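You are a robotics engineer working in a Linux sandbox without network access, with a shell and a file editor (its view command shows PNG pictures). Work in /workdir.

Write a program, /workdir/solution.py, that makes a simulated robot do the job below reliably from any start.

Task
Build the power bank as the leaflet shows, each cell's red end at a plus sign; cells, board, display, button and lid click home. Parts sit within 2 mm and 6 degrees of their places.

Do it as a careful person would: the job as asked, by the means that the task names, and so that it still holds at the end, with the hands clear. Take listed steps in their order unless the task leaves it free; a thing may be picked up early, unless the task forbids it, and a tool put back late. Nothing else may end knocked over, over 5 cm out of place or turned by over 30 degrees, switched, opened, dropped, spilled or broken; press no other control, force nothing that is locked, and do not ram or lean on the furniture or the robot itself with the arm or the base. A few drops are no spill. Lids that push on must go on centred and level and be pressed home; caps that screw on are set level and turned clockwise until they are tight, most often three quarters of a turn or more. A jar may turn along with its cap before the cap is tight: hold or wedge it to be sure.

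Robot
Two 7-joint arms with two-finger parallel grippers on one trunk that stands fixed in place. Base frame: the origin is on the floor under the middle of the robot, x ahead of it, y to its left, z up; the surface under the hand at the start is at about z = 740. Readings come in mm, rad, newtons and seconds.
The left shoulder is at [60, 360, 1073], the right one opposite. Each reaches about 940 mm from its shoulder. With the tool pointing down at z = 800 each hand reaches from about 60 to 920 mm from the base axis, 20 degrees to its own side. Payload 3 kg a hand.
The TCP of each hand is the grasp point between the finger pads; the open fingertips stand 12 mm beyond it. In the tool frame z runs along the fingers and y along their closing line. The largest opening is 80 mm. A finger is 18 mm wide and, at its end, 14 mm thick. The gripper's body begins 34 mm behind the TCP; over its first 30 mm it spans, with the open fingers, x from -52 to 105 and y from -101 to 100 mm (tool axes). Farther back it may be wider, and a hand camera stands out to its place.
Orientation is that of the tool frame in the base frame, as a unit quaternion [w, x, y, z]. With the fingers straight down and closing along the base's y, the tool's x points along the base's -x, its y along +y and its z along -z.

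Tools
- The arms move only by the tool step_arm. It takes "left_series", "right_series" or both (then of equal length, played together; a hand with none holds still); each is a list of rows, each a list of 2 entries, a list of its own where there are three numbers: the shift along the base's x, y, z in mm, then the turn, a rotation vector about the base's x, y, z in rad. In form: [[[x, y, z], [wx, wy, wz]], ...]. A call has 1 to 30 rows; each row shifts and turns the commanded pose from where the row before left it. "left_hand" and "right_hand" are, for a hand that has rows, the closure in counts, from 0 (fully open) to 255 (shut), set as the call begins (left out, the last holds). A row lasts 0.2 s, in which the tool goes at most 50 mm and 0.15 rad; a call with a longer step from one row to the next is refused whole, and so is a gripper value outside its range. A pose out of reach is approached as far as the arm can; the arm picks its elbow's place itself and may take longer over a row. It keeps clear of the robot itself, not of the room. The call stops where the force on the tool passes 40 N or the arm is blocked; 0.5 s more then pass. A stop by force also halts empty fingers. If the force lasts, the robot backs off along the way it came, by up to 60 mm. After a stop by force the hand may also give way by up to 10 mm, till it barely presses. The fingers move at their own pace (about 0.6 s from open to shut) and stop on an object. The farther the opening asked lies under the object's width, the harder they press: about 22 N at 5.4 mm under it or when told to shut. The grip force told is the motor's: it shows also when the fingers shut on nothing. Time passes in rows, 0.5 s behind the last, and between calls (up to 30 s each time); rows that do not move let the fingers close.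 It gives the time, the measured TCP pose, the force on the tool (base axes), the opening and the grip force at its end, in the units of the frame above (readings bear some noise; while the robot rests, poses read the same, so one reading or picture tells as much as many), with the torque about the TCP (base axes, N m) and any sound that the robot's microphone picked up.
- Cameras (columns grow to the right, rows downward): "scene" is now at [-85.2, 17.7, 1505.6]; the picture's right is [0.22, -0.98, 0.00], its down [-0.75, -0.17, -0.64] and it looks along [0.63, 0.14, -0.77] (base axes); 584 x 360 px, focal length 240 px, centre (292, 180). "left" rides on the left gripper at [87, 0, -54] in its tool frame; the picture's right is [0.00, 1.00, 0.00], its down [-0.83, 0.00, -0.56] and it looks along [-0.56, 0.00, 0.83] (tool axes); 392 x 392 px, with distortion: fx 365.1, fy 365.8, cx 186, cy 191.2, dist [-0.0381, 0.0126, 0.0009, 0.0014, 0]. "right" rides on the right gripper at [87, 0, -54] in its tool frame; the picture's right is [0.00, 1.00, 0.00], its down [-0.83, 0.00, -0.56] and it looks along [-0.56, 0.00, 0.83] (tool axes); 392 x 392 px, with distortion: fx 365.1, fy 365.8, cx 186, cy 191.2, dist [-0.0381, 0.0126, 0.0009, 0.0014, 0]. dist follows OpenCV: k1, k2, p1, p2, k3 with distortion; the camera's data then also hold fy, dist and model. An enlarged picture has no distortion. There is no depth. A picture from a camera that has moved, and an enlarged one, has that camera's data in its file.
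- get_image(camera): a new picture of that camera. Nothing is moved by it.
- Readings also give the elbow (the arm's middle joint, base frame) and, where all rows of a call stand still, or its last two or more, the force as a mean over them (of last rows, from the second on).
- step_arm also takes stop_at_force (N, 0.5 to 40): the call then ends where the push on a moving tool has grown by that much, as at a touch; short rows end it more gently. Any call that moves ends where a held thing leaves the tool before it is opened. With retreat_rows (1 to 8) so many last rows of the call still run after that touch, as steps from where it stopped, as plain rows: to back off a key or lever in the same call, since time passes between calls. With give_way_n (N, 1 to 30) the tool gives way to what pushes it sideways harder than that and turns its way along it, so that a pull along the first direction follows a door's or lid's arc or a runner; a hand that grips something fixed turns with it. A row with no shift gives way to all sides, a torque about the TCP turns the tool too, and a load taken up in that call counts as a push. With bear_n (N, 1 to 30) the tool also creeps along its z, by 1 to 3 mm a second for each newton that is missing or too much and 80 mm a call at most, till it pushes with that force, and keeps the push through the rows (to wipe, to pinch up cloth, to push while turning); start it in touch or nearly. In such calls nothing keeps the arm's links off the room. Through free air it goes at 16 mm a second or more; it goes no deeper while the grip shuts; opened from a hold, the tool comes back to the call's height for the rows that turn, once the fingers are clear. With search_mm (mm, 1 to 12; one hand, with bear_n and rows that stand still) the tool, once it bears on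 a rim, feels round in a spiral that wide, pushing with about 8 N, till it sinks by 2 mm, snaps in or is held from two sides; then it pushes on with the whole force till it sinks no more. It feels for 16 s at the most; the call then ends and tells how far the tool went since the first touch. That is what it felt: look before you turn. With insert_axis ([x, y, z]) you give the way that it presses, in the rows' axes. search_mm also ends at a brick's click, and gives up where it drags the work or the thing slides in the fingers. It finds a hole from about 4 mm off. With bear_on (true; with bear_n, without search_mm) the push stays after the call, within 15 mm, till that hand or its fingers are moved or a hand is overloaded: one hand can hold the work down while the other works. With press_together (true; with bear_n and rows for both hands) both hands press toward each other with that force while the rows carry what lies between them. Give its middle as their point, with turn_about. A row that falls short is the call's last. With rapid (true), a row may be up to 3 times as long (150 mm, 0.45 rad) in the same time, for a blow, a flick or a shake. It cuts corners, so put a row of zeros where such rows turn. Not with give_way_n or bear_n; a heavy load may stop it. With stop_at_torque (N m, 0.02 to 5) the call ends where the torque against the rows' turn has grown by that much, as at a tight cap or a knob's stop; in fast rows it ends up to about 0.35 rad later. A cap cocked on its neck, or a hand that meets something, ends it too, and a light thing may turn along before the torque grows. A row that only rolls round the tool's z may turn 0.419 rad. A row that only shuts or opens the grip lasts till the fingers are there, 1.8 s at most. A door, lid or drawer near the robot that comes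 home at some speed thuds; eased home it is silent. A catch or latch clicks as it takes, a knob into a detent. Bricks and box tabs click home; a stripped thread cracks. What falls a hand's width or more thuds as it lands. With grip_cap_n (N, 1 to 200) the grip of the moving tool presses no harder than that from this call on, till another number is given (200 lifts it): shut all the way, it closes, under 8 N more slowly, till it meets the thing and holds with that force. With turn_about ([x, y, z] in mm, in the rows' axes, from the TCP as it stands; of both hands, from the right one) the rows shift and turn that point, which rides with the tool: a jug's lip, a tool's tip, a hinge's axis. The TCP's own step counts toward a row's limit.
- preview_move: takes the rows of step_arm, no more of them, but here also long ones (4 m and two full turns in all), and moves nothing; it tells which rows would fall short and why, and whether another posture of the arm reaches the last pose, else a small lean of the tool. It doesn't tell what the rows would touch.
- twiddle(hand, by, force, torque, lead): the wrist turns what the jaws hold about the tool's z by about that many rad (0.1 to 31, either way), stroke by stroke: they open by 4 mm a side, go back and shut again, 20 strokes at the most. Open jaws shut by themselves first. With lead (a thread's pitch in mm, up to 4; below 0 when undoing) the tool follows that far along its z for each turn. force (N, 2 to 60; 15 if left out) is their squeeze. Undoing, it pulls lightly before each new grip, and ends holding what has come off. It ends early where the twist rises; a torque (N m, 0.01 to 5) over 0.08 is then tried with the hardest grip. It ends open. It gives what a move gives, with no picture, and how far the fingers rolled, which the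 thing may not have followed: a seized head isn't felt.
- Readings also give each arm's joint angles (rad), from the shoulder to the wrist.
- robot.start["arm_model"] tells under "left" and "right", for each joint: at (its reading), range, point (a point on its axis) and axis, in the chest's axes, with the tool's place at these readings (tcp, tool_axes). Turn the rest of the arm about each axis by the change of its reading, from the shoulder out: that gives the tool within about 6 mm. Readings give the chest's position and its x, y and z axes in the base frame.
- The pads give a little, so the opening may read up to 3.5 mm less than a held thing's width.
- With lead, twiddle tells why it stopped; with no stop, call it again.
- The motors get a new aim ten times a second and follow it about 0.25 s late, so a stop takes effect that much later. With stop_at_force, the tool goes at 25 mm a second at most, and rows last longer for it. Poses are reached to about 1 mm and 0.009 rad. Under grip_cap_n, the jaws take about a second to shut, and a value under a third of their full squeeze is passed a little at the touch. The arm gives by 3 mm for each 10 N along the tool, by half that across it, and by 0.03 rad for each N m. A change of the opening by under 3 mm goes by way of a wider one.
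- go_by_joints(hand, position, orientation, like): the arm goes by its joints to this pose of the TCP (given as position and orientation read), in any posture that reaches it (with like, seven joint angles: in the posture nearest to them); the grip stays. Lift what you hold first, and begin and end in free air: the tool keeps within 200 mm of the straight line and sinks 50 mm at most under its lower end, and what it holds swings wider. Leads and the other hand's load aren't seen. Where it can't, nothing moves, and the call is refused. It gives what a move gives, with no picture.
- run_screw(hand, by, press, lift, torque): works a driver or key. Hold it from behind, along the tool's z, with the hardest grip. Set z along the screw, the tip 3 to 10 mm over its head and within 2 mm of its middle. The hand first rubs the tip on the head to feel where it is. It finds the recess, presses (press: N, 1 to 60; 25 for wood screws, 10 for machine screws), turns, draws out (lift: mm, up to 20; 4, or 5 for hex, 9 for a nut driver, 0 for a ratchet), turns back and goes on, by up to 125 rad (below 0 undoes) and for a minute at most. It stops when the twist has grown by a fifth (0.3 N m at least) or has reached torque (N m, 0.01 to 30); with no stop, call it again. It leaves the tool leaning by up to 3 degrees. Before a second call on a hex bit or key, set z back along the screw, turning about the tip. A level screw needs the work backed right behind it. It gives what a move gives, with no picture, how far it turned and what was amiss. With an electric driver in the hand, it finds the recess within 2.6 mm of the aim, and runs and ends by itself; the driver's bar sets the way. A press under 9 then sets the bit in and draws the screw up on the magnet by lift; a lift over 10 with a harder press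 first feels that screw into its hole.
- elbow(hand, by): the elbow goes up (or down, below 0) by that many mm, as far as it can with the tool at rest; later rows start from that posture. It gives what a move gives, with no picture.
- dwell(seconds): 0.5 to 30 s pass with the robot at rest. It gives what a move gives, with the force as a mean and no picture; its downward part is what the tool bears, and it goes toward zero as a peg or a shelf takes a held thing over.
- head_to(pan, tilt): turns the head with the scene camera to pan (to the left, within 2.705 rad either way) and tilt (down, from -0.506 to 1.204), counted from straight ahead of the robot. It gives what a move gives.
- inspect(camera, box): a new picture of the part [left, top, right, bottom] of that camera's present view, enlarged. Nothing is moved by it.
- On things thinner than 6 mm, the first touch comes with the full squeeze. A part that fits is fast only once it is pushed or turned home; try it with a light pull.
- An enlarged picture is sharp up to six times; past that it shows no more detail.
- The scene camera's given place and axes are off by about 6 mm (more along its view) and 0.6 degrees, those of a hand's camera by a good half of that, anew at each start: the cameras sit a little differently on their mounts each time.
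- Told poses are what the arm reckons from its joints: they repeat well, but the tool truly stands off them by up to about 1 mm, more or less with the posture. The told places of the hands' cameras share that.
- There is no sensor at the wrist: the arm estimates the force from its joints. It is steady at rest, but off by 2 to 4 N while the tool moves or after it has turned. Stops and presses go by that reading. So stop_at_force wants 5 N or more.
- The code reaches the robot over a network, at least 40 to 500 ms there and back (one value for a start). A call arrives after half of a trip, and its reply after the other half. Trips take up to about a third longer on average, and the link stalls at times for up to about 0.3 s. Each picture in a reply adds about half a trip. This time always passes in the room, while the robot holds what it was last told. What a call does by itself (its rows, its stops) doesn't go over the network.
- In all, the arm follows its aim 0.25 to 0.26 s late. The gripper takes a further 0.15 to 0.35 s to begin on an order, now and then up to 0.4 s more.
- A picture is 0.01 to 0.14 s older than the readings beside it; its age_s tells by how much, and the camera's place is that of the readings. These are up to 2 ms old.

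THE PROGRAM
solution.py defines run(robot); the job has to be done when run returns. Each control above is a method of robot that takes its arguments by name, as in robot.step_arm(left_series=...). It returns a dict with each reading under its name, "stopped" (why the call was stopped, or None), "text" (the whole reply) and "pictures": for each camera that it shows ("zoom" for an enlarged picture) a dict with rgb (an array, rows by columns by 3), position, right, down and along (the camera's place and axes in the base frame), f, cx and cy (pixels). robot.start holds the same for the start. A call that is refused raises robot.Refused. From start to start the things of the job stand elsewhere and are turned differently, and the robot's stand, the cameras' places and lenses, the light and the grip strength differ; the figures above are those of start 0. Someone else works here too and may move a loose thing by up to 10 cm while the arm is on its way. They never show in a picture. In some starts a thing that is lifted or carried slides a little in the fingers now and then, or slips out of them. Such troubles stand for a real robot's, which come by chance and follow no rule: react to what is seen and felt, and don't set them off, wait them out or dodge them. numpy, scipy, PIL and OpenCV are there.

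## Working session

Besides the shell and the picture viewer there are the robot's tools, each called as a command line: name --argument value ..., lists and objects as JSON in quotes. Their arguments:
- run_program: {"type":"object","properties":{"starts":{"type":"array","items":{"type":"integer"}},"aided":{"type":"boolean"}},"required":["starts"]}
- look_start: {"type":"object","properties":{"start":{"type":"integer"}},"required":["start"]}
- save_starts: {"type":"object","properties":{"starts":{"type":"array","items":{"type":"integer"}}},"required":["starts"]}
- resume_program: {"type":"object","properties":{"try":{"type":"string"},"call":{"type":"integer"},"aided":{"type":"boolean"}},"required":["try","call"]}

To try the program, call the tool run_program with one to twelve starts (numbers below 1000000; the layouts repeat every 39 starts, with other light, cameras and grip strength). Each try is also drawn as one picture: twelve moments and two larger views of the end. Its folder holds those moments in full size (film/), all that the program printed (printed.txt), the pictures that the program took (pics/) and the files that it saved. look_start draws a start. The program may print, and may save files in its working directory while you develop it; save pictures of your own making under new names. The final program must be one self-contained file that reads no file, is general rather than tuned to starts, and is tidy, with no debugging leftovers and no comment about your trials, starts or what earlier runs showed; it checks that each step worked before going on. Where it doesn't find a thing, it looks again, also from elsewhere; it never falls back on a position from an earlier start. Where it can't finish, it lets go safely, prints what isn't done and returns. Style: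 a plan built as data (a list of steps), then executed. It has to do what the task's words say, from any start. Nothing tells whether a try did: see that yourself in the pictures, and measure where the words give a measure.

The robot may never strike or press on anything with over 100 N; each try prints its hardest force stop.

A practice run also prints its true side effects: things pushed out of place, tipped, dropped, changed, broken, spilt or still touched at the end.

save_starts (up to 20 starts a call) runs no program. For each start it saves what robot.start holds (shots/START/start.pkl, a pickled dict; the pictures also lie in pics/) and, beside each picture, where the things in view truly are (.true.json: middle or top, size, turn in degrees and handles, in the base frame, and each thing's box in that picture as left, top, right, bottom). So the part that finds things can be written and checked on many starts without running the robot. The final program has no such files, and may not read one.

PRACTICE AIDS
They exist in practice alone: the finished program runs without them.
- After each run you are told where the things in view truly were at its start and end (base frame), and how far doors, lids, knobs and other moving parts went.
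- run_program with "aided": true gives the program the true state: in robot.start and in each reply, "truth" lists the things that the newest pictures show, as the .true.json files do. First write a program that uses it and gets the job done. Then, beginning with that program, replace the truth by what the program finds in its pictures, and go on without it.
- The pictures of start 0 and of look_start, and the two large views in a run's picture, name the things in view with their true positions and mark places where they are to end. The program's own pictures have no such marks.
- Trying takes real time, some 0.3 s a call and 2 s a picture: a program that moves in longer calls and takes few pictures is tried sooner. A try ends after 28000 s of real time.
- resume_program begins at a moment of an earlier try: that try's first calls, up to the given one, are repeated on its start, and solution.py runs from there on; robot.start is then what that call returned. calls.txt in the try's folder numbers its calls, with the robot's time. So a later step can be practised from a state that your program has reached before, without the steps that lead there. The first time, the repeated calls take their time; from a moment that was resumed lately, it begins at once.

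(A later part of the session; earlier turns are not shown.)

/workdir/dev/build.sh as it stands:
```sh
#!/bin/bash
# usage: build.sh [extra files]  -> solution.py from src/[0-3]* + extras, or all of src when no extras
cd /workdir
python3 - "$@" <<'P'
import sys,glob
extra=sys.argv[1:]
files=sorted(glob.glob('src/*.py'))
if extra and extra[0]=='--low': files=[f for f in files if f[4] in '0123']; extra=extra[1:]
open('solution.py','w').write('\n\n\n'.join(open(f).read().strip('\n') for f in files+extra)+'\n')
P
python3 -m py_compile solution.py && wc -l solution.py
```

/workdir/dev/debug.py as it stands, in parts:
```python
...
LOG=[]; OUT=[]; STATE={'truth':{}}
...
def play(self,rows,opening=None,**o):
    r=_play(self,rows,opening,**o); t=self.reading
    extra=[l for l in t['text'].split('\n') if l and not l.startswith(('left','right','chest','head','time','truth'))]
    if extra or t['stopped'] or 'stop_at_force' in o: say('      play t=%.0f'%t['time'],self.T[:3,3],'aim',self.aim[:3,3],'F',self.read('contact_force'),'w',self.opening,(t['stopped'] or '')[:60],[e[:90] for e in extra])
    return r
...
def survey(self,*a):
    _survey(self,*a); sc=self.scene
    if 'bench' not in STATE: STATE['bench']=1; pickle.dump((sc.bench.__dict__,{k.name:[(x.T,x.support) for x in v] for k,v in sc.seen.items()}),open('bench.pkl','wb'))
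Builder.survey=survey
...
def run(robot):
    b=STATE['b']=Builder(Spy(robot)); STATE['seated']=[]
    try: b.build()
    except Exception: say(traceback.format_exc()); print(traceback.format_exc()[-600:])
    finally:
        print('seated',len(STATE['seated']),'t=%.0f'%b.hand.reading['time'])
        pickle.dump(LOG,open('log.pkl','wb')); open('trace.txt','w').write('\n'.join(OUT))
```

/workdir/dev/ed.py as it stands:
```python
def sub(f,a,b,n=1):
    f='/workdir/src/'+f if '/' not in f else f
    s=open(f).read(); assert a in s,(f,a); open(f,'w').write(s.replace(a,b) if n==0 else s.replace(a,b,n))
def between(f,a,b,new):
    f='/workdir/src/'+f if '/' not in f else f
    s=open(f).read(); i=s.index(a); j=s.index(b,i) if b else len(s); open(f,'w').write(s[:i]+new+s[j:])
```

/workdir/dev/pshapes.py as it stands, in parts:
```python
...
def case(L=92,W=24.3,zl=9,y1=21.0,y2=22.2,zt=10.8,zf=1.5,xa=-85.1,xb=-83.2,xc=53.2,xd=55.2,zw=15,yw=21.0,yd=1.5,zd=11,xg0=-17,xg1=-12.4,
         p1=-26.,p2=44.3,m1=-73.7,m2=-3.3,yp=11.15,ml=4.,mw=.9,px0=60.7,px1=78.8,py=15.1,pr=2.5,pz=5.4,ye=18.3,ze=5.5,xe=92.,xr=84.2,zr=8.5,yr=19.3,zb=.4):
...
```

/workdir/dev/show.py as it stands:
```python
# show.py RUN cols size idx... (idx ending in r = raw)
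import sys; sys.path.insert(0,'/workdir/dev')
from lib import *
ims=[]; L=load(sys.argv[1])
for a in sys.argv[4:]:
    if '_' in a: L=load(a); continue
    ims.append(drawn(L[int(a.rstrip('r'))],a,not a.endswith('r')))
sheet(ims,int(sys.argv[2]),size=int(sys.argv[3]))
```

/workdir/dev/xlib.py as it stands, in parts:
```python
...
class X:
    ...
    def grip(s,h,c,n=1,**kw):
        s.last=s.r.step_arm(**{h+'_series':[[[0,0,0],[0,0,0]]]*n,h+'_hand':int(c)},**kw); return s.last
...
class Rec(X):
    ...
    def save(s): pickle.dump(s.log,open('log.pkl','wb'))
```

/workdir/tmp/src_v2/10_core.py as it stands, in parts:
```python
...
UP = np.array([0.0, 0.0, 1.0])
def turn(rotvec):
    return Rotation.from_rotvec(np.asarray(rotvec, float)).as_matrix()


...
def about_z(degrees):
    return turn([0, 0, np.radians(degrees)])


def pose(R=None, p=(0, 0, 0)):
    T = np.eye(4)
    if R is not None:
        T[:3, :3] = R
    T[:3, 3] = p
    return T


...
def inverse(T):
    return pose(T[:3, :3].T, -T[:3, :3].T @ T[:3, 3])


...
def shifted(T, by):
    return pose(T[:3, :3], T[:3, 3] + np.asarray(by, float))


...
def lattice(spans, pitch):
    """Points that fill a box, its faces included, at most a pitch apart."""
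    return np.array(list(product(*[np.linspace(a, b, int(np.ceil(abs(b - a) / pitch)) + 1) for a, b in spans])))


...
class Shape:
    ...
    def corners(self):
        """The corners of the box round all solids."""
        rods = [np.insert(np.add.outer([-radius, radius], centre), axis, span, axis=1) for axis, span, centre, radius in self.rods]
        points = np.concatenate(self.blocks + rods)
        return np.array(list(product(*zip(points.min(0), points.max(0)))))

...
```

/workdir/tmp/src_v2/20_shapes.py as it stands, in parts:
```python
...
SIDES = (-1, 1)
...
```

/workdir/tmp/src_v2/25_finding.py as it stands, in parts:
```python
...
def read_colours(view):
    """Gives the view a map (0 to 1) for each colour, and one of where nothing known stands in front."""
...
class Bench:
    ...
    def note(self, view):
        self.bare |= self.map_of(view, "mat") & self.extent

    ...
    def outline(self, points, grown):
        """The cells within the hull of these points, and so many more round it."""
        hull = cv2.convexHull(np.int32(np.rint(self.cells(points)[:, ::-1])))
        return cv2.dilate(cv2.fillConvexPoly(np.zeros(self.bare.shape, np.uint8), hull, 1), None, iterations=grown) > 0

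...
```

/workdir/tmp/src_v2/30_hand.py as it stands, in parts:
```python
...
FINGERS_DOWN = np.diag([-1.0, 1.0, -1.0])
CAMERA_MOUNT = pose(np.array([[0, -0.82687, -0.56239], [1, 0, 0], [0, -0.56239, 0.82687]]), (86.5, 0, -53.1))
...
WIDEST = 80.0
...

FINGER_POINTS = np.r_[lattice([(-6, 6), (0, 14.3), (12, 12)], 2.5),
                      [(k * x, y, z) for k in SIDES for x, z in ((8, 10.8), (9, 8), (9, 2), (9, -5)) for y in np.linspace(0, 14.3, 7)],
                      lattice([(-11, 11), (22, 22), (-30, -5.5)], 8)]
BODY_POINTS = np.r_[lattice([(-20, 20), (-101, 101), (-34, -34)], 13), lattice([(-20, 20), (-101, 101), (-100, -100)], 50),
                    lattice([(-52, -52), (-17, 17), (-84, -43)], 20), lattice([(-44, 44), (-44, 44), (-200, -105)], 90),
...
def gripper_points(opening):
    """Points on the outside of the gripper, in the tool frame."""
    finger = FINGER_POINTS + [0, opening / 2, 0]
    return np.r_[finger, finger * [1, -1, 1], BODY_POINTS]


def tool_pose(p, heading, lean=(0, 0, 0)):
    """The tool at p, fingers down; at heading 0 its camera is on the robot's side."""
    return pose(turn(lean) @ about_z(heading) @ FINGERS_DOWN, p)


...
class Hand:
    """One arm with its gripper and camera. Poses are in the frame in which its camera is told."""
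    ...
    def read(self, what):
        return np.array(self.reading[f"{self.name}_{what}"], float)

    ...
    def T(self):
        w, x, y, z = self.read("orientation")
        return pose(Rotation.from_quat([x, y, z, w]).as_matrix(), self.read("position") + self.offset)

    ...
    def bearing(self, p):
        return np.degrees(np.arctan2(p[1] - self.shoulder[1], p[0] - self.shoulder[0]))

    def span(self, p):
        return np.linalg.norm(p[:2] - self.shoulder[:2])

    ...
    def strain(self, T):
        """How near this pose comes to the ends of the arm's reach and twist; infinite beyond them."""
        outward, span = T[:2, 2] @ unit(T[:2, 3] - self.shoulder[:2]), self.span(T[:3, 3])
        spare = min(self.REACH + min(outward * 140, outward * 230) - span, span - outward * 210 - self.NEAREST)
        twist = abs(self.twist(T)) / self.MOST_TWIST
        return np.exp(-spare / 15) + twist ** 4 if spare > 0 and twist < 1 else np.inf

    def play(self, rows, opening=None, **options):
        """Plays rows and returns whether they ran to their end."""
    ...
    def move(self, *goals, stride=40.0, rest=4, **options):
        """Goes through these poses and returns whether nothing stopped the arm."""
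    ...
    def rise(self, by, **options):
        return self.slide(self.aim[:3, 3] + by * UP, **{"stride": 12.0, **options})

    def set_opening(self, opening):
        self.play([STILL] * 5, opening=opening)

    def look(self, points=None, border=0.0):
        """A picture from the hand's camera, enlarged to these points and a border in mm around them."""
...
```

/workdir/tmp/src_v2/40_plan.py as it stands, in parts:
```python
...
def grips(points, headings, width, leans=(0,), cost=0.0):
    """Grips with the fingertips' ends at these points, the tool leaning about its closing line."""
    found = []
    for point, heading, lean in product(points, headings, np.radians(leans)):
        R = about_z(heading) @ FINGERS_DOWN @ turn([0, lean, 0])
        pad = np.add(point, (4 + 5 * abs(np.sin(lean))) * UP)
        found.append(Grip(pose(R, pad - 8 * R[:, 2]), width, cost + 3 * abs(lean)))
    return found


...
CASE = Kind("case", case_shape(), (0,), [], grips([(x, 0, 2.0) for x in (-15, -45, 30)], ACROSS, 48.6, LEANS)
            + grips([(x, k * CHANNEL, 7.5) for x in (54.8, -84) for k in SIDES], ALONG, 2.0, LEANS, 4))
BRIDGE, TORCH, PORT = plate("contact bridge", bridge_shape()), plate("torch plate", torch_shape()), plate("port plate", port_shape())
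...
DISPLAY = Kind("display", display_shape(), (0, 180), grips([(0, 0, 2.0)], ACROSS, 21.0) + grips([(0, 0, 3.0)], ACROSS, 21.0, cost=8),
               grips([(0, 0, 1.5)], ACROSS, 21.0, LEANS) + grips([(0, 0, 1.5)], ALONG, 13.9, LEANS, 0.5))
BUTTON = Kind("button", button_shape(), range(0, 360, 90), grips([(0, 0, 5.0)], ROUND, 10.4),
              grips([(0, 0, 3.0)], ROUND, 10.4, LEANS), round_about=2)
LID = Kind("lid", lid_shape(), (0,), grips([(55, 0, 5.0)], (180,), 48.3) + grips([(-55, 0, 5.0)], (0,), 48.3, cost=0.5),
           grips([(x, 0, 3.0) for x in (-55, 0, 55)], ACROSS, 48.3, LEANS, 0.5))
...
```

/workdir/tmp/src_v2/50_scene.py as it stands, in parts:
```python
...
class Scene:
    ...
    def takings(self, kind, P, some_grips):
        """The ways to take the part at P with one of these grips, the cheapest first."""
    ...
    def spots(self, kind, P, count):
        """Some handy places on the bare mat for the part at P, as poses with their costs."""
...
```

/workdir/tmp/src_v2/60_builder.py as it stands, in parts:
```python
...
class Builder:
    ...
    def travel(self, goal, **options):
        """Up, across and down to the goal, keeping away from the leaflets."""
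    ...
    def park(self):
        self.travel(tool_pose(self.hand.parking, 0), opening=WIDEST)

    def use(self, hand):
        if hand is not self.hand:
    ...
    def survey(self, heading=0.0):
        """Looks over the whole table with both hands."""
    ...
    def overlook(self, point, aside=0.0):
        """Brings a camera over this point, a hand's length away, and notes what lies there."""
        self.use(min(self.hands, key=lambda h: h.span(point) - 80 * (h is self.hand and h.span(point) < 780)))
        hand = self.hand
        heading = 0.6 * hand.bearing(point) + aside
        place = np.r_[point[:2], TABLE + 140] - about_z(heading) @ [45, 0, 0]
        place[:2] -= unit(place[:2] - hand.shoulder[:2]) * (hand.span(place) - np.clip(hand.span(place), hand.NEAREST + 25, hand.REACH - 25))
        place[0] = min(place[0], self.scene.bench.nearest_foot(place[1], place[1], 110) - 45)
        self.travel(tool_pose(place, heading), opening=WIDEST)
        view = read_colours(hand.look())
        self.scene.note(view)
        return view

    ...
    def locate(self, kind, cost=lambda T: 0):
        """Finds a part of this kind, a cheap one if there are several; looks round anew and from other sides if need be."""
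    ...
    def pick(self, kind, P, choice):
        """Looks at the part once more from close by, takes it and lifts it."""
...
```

```bash
cd /workdir
python3 - <<'P'
import sys; sys.path.insert(0,'dev')
from ed import *
sub('30_hand.py','''    def set_opening(self, opening):''','''    def tuck_elbow(self):
        """The elbow wanders as the wrist turns. This brings it back, and a little inward where the hand works near a side."""
        angles, position = self.read("joint angles"), self.read("position")
        swing = angles[2] + 0.4 * (self.side * position[1] > 150)
        if abs(swing) > 0.25:
            like = angles + swing * np.array([1, 0, -1, 0, 0.6, 0, 0])
            with suppress(self.robot.Refused):
                self.reading = self.robot.go_by_joints(hand=self.name, position=position.tolist(),
                                                       orientation=self.read("orientation").tolist(), like=like.tolist())
                self.aim = self.T

    def set_opening(self, opening):''')
sub('60_builder.py','''        self.travel(tool_pose(self.hand.parking, 0), opening=WIDEST)
''','''        self.travel(tool_pose(self.hand.parking, 0), opening=WIDEST)
        self.hand.tuck_elbow()
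''')
sub('60_builder.py','''        view = read_colours(hand.look())
        self.scene.note(view)
        return view''','''        hand.tuck_elbow()
        view = read_colours(hand.look())
        self.scene.note(view)
        return view''')
sub('dev/debug.py',"('left','right','chest','head','time','truth'))]","('left_','right_','chest','head','time','truth','hardest','stops so'))]; STATE.setdefault('elbow',[]).append((self.side,t['time'],*self.T[:3,3],*self.read('elbow'),self.read('joint angles')[2]))")
sub('dev/debug.py',"print('seated',len(STATE['seated']),'t=%.0f'%b.hand.reading['time'])","E=np.array(STATE['elbow']); np.save('elbow.npy',E); print('seated',len(STATE['seated']),'t=%.0f'%b.hand.reading['time'],'wall-elbow %.0f'%(STATE['left']+150-E[E[:,0]>0,6].max()),'back %.0f'%E[:,5].min())")
sub('dev/debug.py',"STATE['bench']=1;","STATE['bench']=1; STATE['left']=sc.bench.left;")
P
cat > dev/exp8.py <<'P'
def build(self):
    self.survey(); sc=self.scene; sc.case=self.locate(CASE); rng=np.random.default_rng(int(abs(sc.case[0,3])*10))
    for kind in (BRIDGE,TORCH,PORT,DISPLAY,BUTTON,BOARD):
        try:
            P=self.locate(kind); c=sc.takings(kind,P,kind.setting)[0]
            goal=[T for T,cost in sc.spots(kind,P,6) if c.hand.strain(T@c.grip.G)<2][0]
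            self.pick(kind,P,c); h=self.hand; end=shifted(goal,rng.uniform(28,40)*UP)@inverse(self.held.inside); a=rng.uniform(0,6.3); d=np.array([np.cos(a),np.sin(a),0])*rng.choice([3,15,30])
            self.travel(shifted(end,-2.5*d)); h.play([[d.tolist(),[0,0,0]]]*5,opening=80); h.aim=shifted(h.aim,5*d); self.held=None
            sc.loose[kind]=0; sc.seen[kind]=[]; sc.bench.bare&=~sc.bench.outline(kind.corners(goal),10)
            self.overlook(goal[:3,3]); t=[t for t in STATE['last'] if t['name'].split()[-1] in (kind.name.split()[-1],'cap') and (kind.name[:4] in t['name'] or kind is DISPLAY)][0]
            cen=np.array(t['centre']); self.hand.look(cen+lattice([(-20,20),(-20,20),(0,0)],40),9)
            print(kind.name[:6],'v%.0f'%(np.linalg.norm(d)*5),np.round(cen-goal[:3,3]*[1,1,0]-[0,0,740],1),len(LOG)-1,end='; '); sc.bench.bare&=~sc.bench.outline(cen+lattice([(-20,20),(-20,20),(0,0)],40),5); sc.bench.extent&=~sc.bench.outline(cen+lattice([(-20,20),(-20,20),(0,0)],40),5)
        except (Mishap,IndexError) as m: print(kind.name,repr(m)); self.held=None
Builder.build=build
P
dev/build.sh dev/debug.py dev/exp8.py
```

```text
1764 solution.py
```

run_program --starts '[18]' --aided true

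```text
start 18: the program ran to its end; ended at 300 s after 164 calls; force stops 0; side effects: none; picture: runs/029_start18/film.png
truly, at the start (base frame, mm): power bank case middle [559.0, 104.0, 747.0], turned -81.0 degrees; contact bridge middle [583.0, -106.0, 752.0], turned -75.0 degrees; port plate middle [594.0, -146.0, 753.0], turned -75.0 degrees; torch plate middle [604.0, -187.0, 753.0], turned -75.0 degrees; round cell middle [419.0, 247.0, 749.0], turned 102.0 degrees; round cell middle [549.0, 273.0, 753.0], turned -88.0 degrees; round cell middle [551.0, 440.0, 749.0], turned -2.0 degrees; round cell middle [751.0, 317.0, 749.0], turned 78.0 degrees; charging board middle [473.0, -8.0, 747.0], turned -53.0 degrees; charge display middle [529.0, -194.0, 754.0], turned -75.0 degrees; button cap middle [456.0, -182.0, 756.0], turned -75.0 degrees; power bank lid middle [403.0, 37.0, 747.0], turned -112.0 degrees; cell board middle [574.0, 274.0, 746.0], turned -88.0 degrees; fittings board middle [526.0, -164.0, 745.0], turned -75.0 degrees; torch lamp middle [538.0, -352.0, 754.0], turned -90.0 degrees; round loudspeaker middle [588.0, -352.0, 754.0], turned -90.0 degrees
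truly, at the end (base frame, mm): power bank case middle [559.0, 104.0, 747.0], turned -81.0 degrees; port plate middle [462.0, -93.0, 749.0], turned -60.0 degrees; round cell middle [419.0, 247.0, 749.0], turned 102.0 degrees; round cell middle [549.0, 273.0, 753.0], turned -88.0 degrees; round cell middle [551.0, 440.0, 749.0], turned -2.0 degrees; round cell middle [751.0, 317.0, 749.0], turned 78.0 degrees; charging board middle [494.0, 46.0, 747.0], turned 75.0 degrees; charge display middle [398.0, -213.0, 743.0], turned -166.0 degrees; power bank lid middle [403.0, 37.0, 747.0], turned -112.0 degrees; cell board middle [574.0, 274.0, 746.0], turned -88.0 degrees; fittings board middle [526.0, -164.0, 745.0], turned -75.0 degrees; power bank leaflet middle [845.0, 45.0, 873.0], turned -100.0 degrees; torch lamp middle [538.0, -352.0, 754.0], turned -90.0 degrees
contac v15 [0. 3. 8.] 35; torch  v15 [-4. -1.  9.] 40; port p v75 [  2. -17.   9.] 45; displa v75 [  8. -11.   3.] 50; button v150 [-16. -35.   5.] 55; chargi v15 [ 6. -4.  7.] 60; seated 0 t=300 wall-elbow 268 back 1
```

```bash
cd /workdir; python3 dev/show.py 029_start18 3 330 35 40 45 50 55 60
```

```text
(no output)
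```

View /workdir/tmp/v.png

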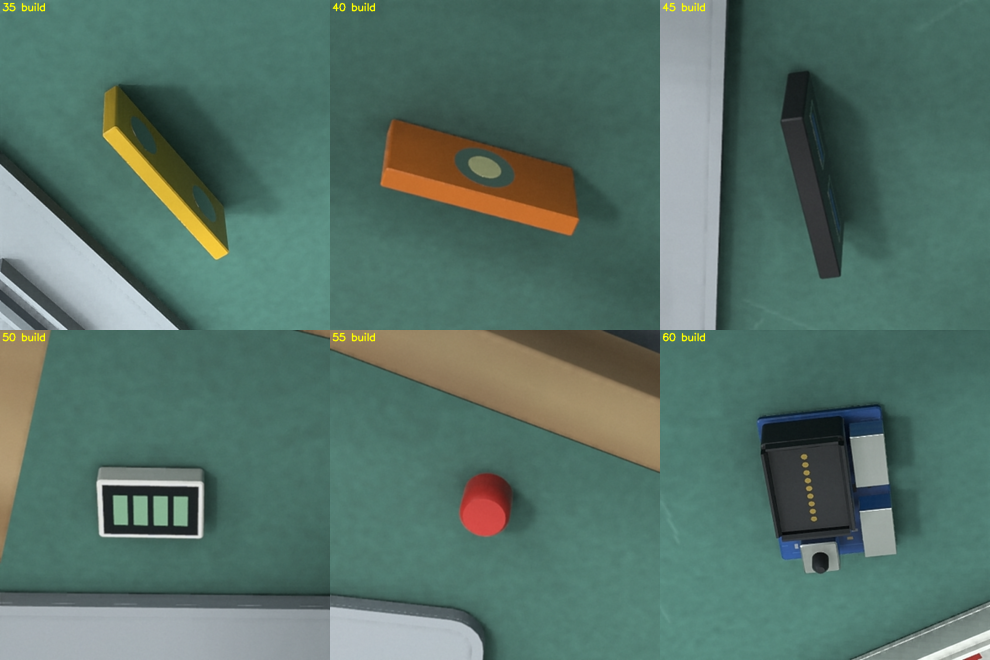

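```bash
cd /workdir; cat > dev/exp7.py <<'P'
def run(robot):
    L=Hand(robot,'left'); L.move(tool_pose(L.parking,0)); h=Hand(robot,'right'); h.reading=L.reading
    h.move(tool_pose((550,-150,850),90),opening=40)
    for lean in (0,30,40,50,-45,-55,-62):
        R=about_z(90)@FINGERS_DOWN@turn([0,np.radians(lean),0]); low=(gripper_points(40)@R.T)[:,2].min()
        T=pose(R,(550,-150,740-low)); h.move(shifted(T,40*UP)); h.move(shifted(T,10*UP),stride=8)
        ok=h.move(shifted(T,-min(14,-low-8)*UP),stride=1,stop_at_force=5)
        print(lean,'model',round(-low,1),'got',round(h.T[2,3]-740,1),ok,'cam z',round((h.T@CAMERA_MOUNT)[2,3]-740),h.read('contact_force'),h.read('wrist_torque'),np.round(h.read('joint angles'),1)); h.rise(45)
P
dev/build.sh --low dev/exp7.py
```

```text
952 solution.py
```

run_program --starts '[14]' --aided true

```text
start 14: the program ran to its end; ended at 79 s after 30 calls; force stops 0; side effects: none; picture: runs/030_start14/film.png
truly, at the start (base frame, mm): power bank case middle [812.0, 98.0, 747.0], turned -57.0 degrees; contact bridge middle [831.0, -168.0, 752.0], turned -115.0 degrees; port plate middle [813.0, -206.0, 753.0], turned -115.0 degrees; torch plate middle [795.0, -244.0, 753.0], turned -115.0 degrees; round cell middle [591.0, 264.0, 753.0], turned -63.0 degrees; round cell middle [669.0, 280.0, 753.0], turned -90.0 degrees; round cell middle [719.0, 280.0, 753.0], turned -90.0 degrees; round cell middle [750.0, 349.0, 749.0], turned 22.0 degrees; charging board middle [624.0, -20.0, 747.0], turned -41.0 degrees; charge display middle [732.0, -201.0, 754.0], turned -115.0 degrees; button cap middle [685.0, -145.0, 756.0], turned -115.0 degrees; power bank lid middle [622.0, 108.0, 747.0], turned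 37.0 degrees; cell board middle [694.0, 280.0, 746.0], turned -90.0 degrees; torch lamp middle [688.0, -352.0, 754.0], turned -90.0 degrees; round loudspeaker middle [738.0, -352.0, 754.0], turned -90.0 degrees; main board middle [625.0, -390.0, 752.0], turned -90.0 degrees
truly, at the end (base frame, mm): power bank case middle [812.0, 98.0, 747.0], turned -57.0 degrees; round cell middle [591.0, 264.0, 753.0], turned -63.0 degrees; round cell middle [669.0, 280.0, 753.0], turned -90.0 degrees; round cell middle [719.0, 280.0, 753.0], turned -90.0 degrees; round cell middle [750.0, 349.0, 749.0], turned 22.0 degrees; charging board middle [624.0, -20.0, 747.0], turned -41.0 degrees; power bank lid middle [622.0, 108.0, 747.0], turned 37.0 degrees; fittings board middle [750.0, -176.0, 745.0], turned -115.0 degrees; main board middle [625.0, -390.0, 752.0], turned -90.0 degrees; small parts board middle [710.0, -390.0, 745.0], turned -90.0 degrees
0 model 12.0 got 12.8 False cam z 66 [0.8 0.2 0.6] [0.08 0.15 0.17] [ 0.2  0.6  0.2  2.2 -0.3  0.4 -1. ]
30 model 13.4 got 15.4 False cam z 105 [-0.3 -1.4  1.4] [0.22 0.12 0.08] [ 0.5  0.7 -0.   2.  -0.6  0.9 -0.6]
40 model 13.4 got 15.2 False cam z 112 [-0.6 -0.5  0.7] [-0.04  0.1  -0.03] [ 0.6  0.7 -0.   1.9 -0.7  1.  -0.5]
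50 model 13.1 got 14.9 False cam z 115 [ 0.6  1.3 -0.5] [-0.18 -0.1  -0.26] [ 0.7  0.8 -0.   1.8 -0.7  1.2 -0.5]
-45 model 32.5 got 32.6 False cam z 9 [-0.9  0.3  0.6] [-0.18 -0.05 -0.12] [-0.8  1.   0.9  2.3  0.3  0.2 -1.9]
-55 model 49.6 got 50.0 False cam z 10 [-0.7  0.6 -0.2] [ 0.09  0.08 -0.02] [-0.9  1.1  1.   2.3  0.3  0.3 -2. ]
-62 model 64.2 got 64.0 False cam z 12 [-0.6  0.   1.4] [-0.22  0.03  0.1 ] [-1.   1.2  1.1  2.3  0.2  0.3 -2. ]
```

```bash
cd /workdir
python3 - <<'P'
import sys; sys.path.insert(0,'dev')
from ed import *
between('30_hand.py','FINGER_POINTS = ','BODY_POINTS','''FINGER_POINTS = np.r_[lattice([(-8.5, 8.5), (0, 14.3), (12, 12)], 2.5),
                      [(k * 9, y, z) for k, y, z in product(SIDES, np.linspace(0, 14.3, 7), (8, 2, -5))],
                      lattice([(-11, 11), (22, 22), (-30, -5.5)], 8)]
''')
sub('40_plan.py','(4 + 5 * abs(np.sin(lean))) * UP','(4 * np.cos(lean) + 8.5 * abs(np.sin(lean))) * UP')
P
cat > dev/exp8.py <<'P'
def build(self):
    self.survey(); sc=self.scene; sc.case=self.locate(CASE)
    for kind in (BRIDGE,TORCH,PORT,DISPLAY,BUTTON):
        try:
            P=self.locate(kind); c=sc.takings(kind,P,kind.setting)[0]
            goal=[T for T,cost in sc.spots(LID,P,12) if c.hand.span(T[:3,3])<650][0]
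            self.pick(kind,P,c); h=self.hand; hd=h.bearing(goal[:3,3])
            R=about_z(hd)@FINGERS_DOWN@turn([0,np.radians(68 if kind in(BUTTON,DISPLAY) else 50),0])
            self.travel(pose(R,goal[:3,3]+(8-(gripper_points(40)@R.T)[:,2].min())*UP)); h.set_opening(60); h.rise(40); self.held=None
            sc.loose[kind]=0; sc.seen[kind]=[]
            for aside in (0,100*-h.side,-100*-h.side):
                self.overlook(goal[:3,3],aside); t=[t for t in STATE['last'] if t['name'].split()[-1] in (kind.name.split()[-1],'cap') and (kind.name[:4] in t['name'] or kind is DISPLAY)][0]
                cen=np.array(t['centre']); self.hand.look(cen+lattice([(-1,1),(-1,1),(0,0)],40)*kind.size/3,9); print(len(LOG)-1,end=' ')
            print(kind.name[:6],np.round(cen-goal[:3,3]*[1,1,0]-[0,0,740],1),end='; '); sc.bench.bare&=~sc.bench.outline(cen+lattice([(-20,20),(-20,20),(0,0)],40),5); sc.bench.extent&=~sc.bench.outline(cen+lattice([(-20,20),(-20,20),(0,0)],40),5)
        except (Mishap,IndexError) as m: print(kind.name,repr(m)); self.held=None
    self.park()
Builder.build=build
P
dev/build.sh dev/debug.py dev/exp8.py
```

```text
1767 solution.py
```

run_program --starts '[18]' --aided true

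```text
start 18: the program ran to its end; ended at 204 s after 104 calls; force stops 0; side effects: none; picture: runs/031_start18/film.png
truly, at the start (base frame, mm): power bank case middle [559.0, 104.0, 747.0], turned -81.0 degrees; contact bridge middle [583.0, -106.0, 752.0], turned -75.0 degrees; port plate middle [594.0, -146.0, 753.0], turned -75.0 degrees; torch plate middle [604.0, -187.0, 753.0], turned -75.0 degrees; round cell middle [419.0, 247.0, 749.0], turned 102.0 degrees; round cell middle [549.0, 273.0, 753.0], turned -88.0 degrees; round cell middle [551.0, 440.0, 749.0], turned -2.0 degrees; round cell middle [751.0, 317.0, 749.0], turned 78.0 degrees; charging board middle [473.0, -8.0, 747.0], turned -53.0 degrees; charge display middle [529.0, -194.0, 754.0], turned -75.0 degrees; button cap middle [456.0, -182.0, 756.0], turned -75.0 degrees; power bank lid middle [403.0, 37.0, 747.0], turned -112.0 degrees; cell board middle [574.0, 274.0, 746.0], turned -88.0 degrees; fittings board middle [526.0, -164.0, 745.0], turned -75.0 degrees; torch lamp middle [538.0, -352.0, 754.0], turned -90.0 degrees; round loudspeaker middle [588.0, -352.0, 754.0], turned -90.0 degrees
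truly, at the end (base frame, mm): power bank case middle [559.0, 104.0, 747.0], turned -81.0 degrees; contact bridge middle [505.0, -67.0, 742.0], turned 35.0 degrees; port plate middle [504.0, 134.0, 742.0], turned 34.0 degrees; torch plate middle [488.0, 90.0, 742.0], turned -131.0 degrees; round cell middle [419.0, 247.0, 749.0], turned 102.0 degrees; round cell middle [549.0, 273.0, 753.0], turned -88.0 degrees; round cell middle [551.0, 440.0, 749.0], turned -2.0 degrees; round cell middle [751.0, 317.0, 749.0], turned 78.0 degrees; charging board middle [473.0, -8.0, 747.0], turned -53.0 degrees; button cap middle [502.0, 63.0, 745.0], turned -51.0 degrees; power bank lid middle [403.0, 37.0, 747.0], turned -112.0 degrees
20 22 24 contac [-11.  -5.   2.]; torch plate Mishap('the right hand falls short')
port plate Mishap('the right hand falls short')
display Mishap('the right hand falls short')
button Mishap('the right hand falls short')
seated 0 t=204 wall-elbow 297 back 1
```

```bash
cd /workdir; grep -B1 "falls short" runs/031_start18/trace.txt | cut -c1-260 | head -8; python3 dev/show.py 031_start18 3 330 20 22 24
```

```text
      play t=134 [497.4 92.23 792.5] aim [488.0 120.0 762.2] F [-1.80 -0.60 -1.30] w 40.00  (right hand out of reach, approached as far as the arm can: row 17 (row 17: the arm is stre right joints allow a turn about the tool's z of: [2.269, -3.665])
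  !! travel the right hand falls short
--
      play t=156 [498.0 94.21 792.7] aim [488.0 120.0 762.2] F [-1.30 -0.50 -0.50] w 40.00  (right hand out of reach, approached as far as the arm can: row 17 (row 17: the arm is stre right joints allow a turn about the tool's z of: [2.269, -3.491])
  !! travel the right hand falls short
--
      play t=178 [496.0 52.80 805.3] aim [488.0 120.0 780.1] F [-3.40 -1.20 -0.90] w 20.00  (right hand out of reach, approached as far as the arm can: row 16 (row 16: the arm is stre right joints allow a turn about the tool's z of: [2.443, -3.491])
  !! travel the right hand falls short
```

View /workdir/tmp/v.png

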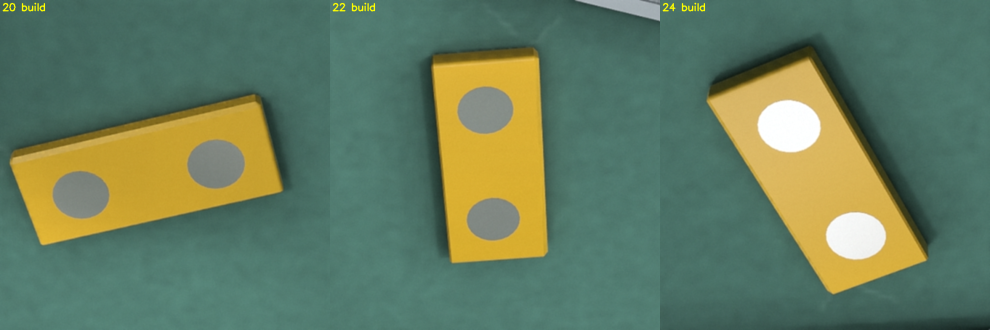

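```bash
cd /workdir; tail -2 runs/031_start18/calls.txt; cat > dev/exp7.py <<'P'
def run(robot):
    robot.start.setdefault('pictures',{})['right']=dict(rgb=np.zeros((392,392,3)),f=365,cx=190,cy=190)
    h=Hand(robot,'right'); ims=[]
    h.move(tool_pose((460,70,880),20),opening=80); ims.append(h.look().rgb)
    print([(t['name'],t['centre'],t['yaw']) for t in robot.get_image(camera='right')['truth'] if t['name'][:6] in('button','charge')])
    for hd in (-40,40,130,200):
        h.move(tool_pose((502,63,790),hd)); ims.append(h.look(np.array([[502,63,745.]]),16).rgb)
    ims.append(h.look().rgb)
    cv2.imwrite('m.png',np.vstack([np.hstack(ims[:3]),np.hstack(ims[3:])])[...,::-1])
P
dev/build.sh --low dev/exp7.py
```

```text
103 202.8 s step_arm
104 203.9 s go_by_joints
953 solution.py
```

resume_program --try "031_start18" --call 104 --aided true

```text
start 18: the program ran to its end; ended at 226 s after 12 calls; force stops 0; side effects: none; picture: runs/032_start18/film.png
truly, at the start (base frame, mm): power bank case middle [559.0, 104.0, 747.0], turned -81.0 degrees; contact bridge middle [583.0, -106.0, 752.0], turned -75.0 degrees; port plate middle [594.0, -146.0, 753.0], turned -75.0 degrees; torch plate middle [604.0, -187.0, 753.0], turned -75.0 degrees; round cell middle [419.0, 247.0, 749.0], turned 102.0 degrees; round cell middle [549.0, 273.0, 753.0], turned -88.0 degrees; round cell middle [551.0, 440.0, 749.0], turned -2.0 degrees; round cell middle [751.0, 317.0, 749.0], turned 78.0 degrees; charging board middle [473.0, -8.0, 747.0], turned -53.0 degrees; charge display middle [529.0, -194.0, 754.0], turned -75.0 degrees; button cap middle [456.0, -182.0, 756.0], turned -75.0 degrees; power bank lid middle [403.0, 37.0, 747.0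], turned -112.0 degrees; cell board middle [574.0, 274.0, 746.0], turned -88.0 degrees; fittings board middle [526.0, -164.0, 745.0], turned -75.0 degrees; torch lamp middle [538.0, -352.0, 754.0], turned -90.0 degrees; round loudspeaker middle [588.0, -352.0, 754.0], turned -90.0 degrees
truly, at the end (base frame, mm): power bank case middle [559.0, 104.0, 747.0], turned -81.0 degrees; contact bridge middle [505.0, -67.0, 742.0], turned 35.0 degrees; port plate middle [504.0, 134.0, 742.0], turned 34.0 degrees; torch plate middle [488.0, 90.0, 742.0], turned -131.0 degrees; round cell middle [419.0, 247.0, 749.0], turned 102.0 degrees; round cell middle [549.0, 273.0, 753.0], turned -88.0 degrees; round cell middle [551.0, 440.0, 749.0], turned -2.0 degrees; round cell middle [751.0, 317.0, 749.0], turned 78.0 degrees; charging board middle [473.0, -8.0, 747.0], turned -53.0 degrees; charge display middle [440.0, 14.0, 743.0], turned 58.0 degrees; button cap middle [502.0, 63.0, 745.0], turned -51.0 degrees; power bank lid middle [403.0, 37.0, 747.0], turned -112.0 degrees; cell board middle [574.0, 274.0, 746.0], turned -88.0 degrees; fittings board middle [526.0, -164.0, 745.0], turned -75.0 degrees; power bank leaflet middle [845.0, 45.0, 873.0], turned -100.0 degrees
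[('charge display', [440.0, 14.0, 743.0], 58.0), ('button cap', [502.0, 63.0, 745.0], -51.0)]
```

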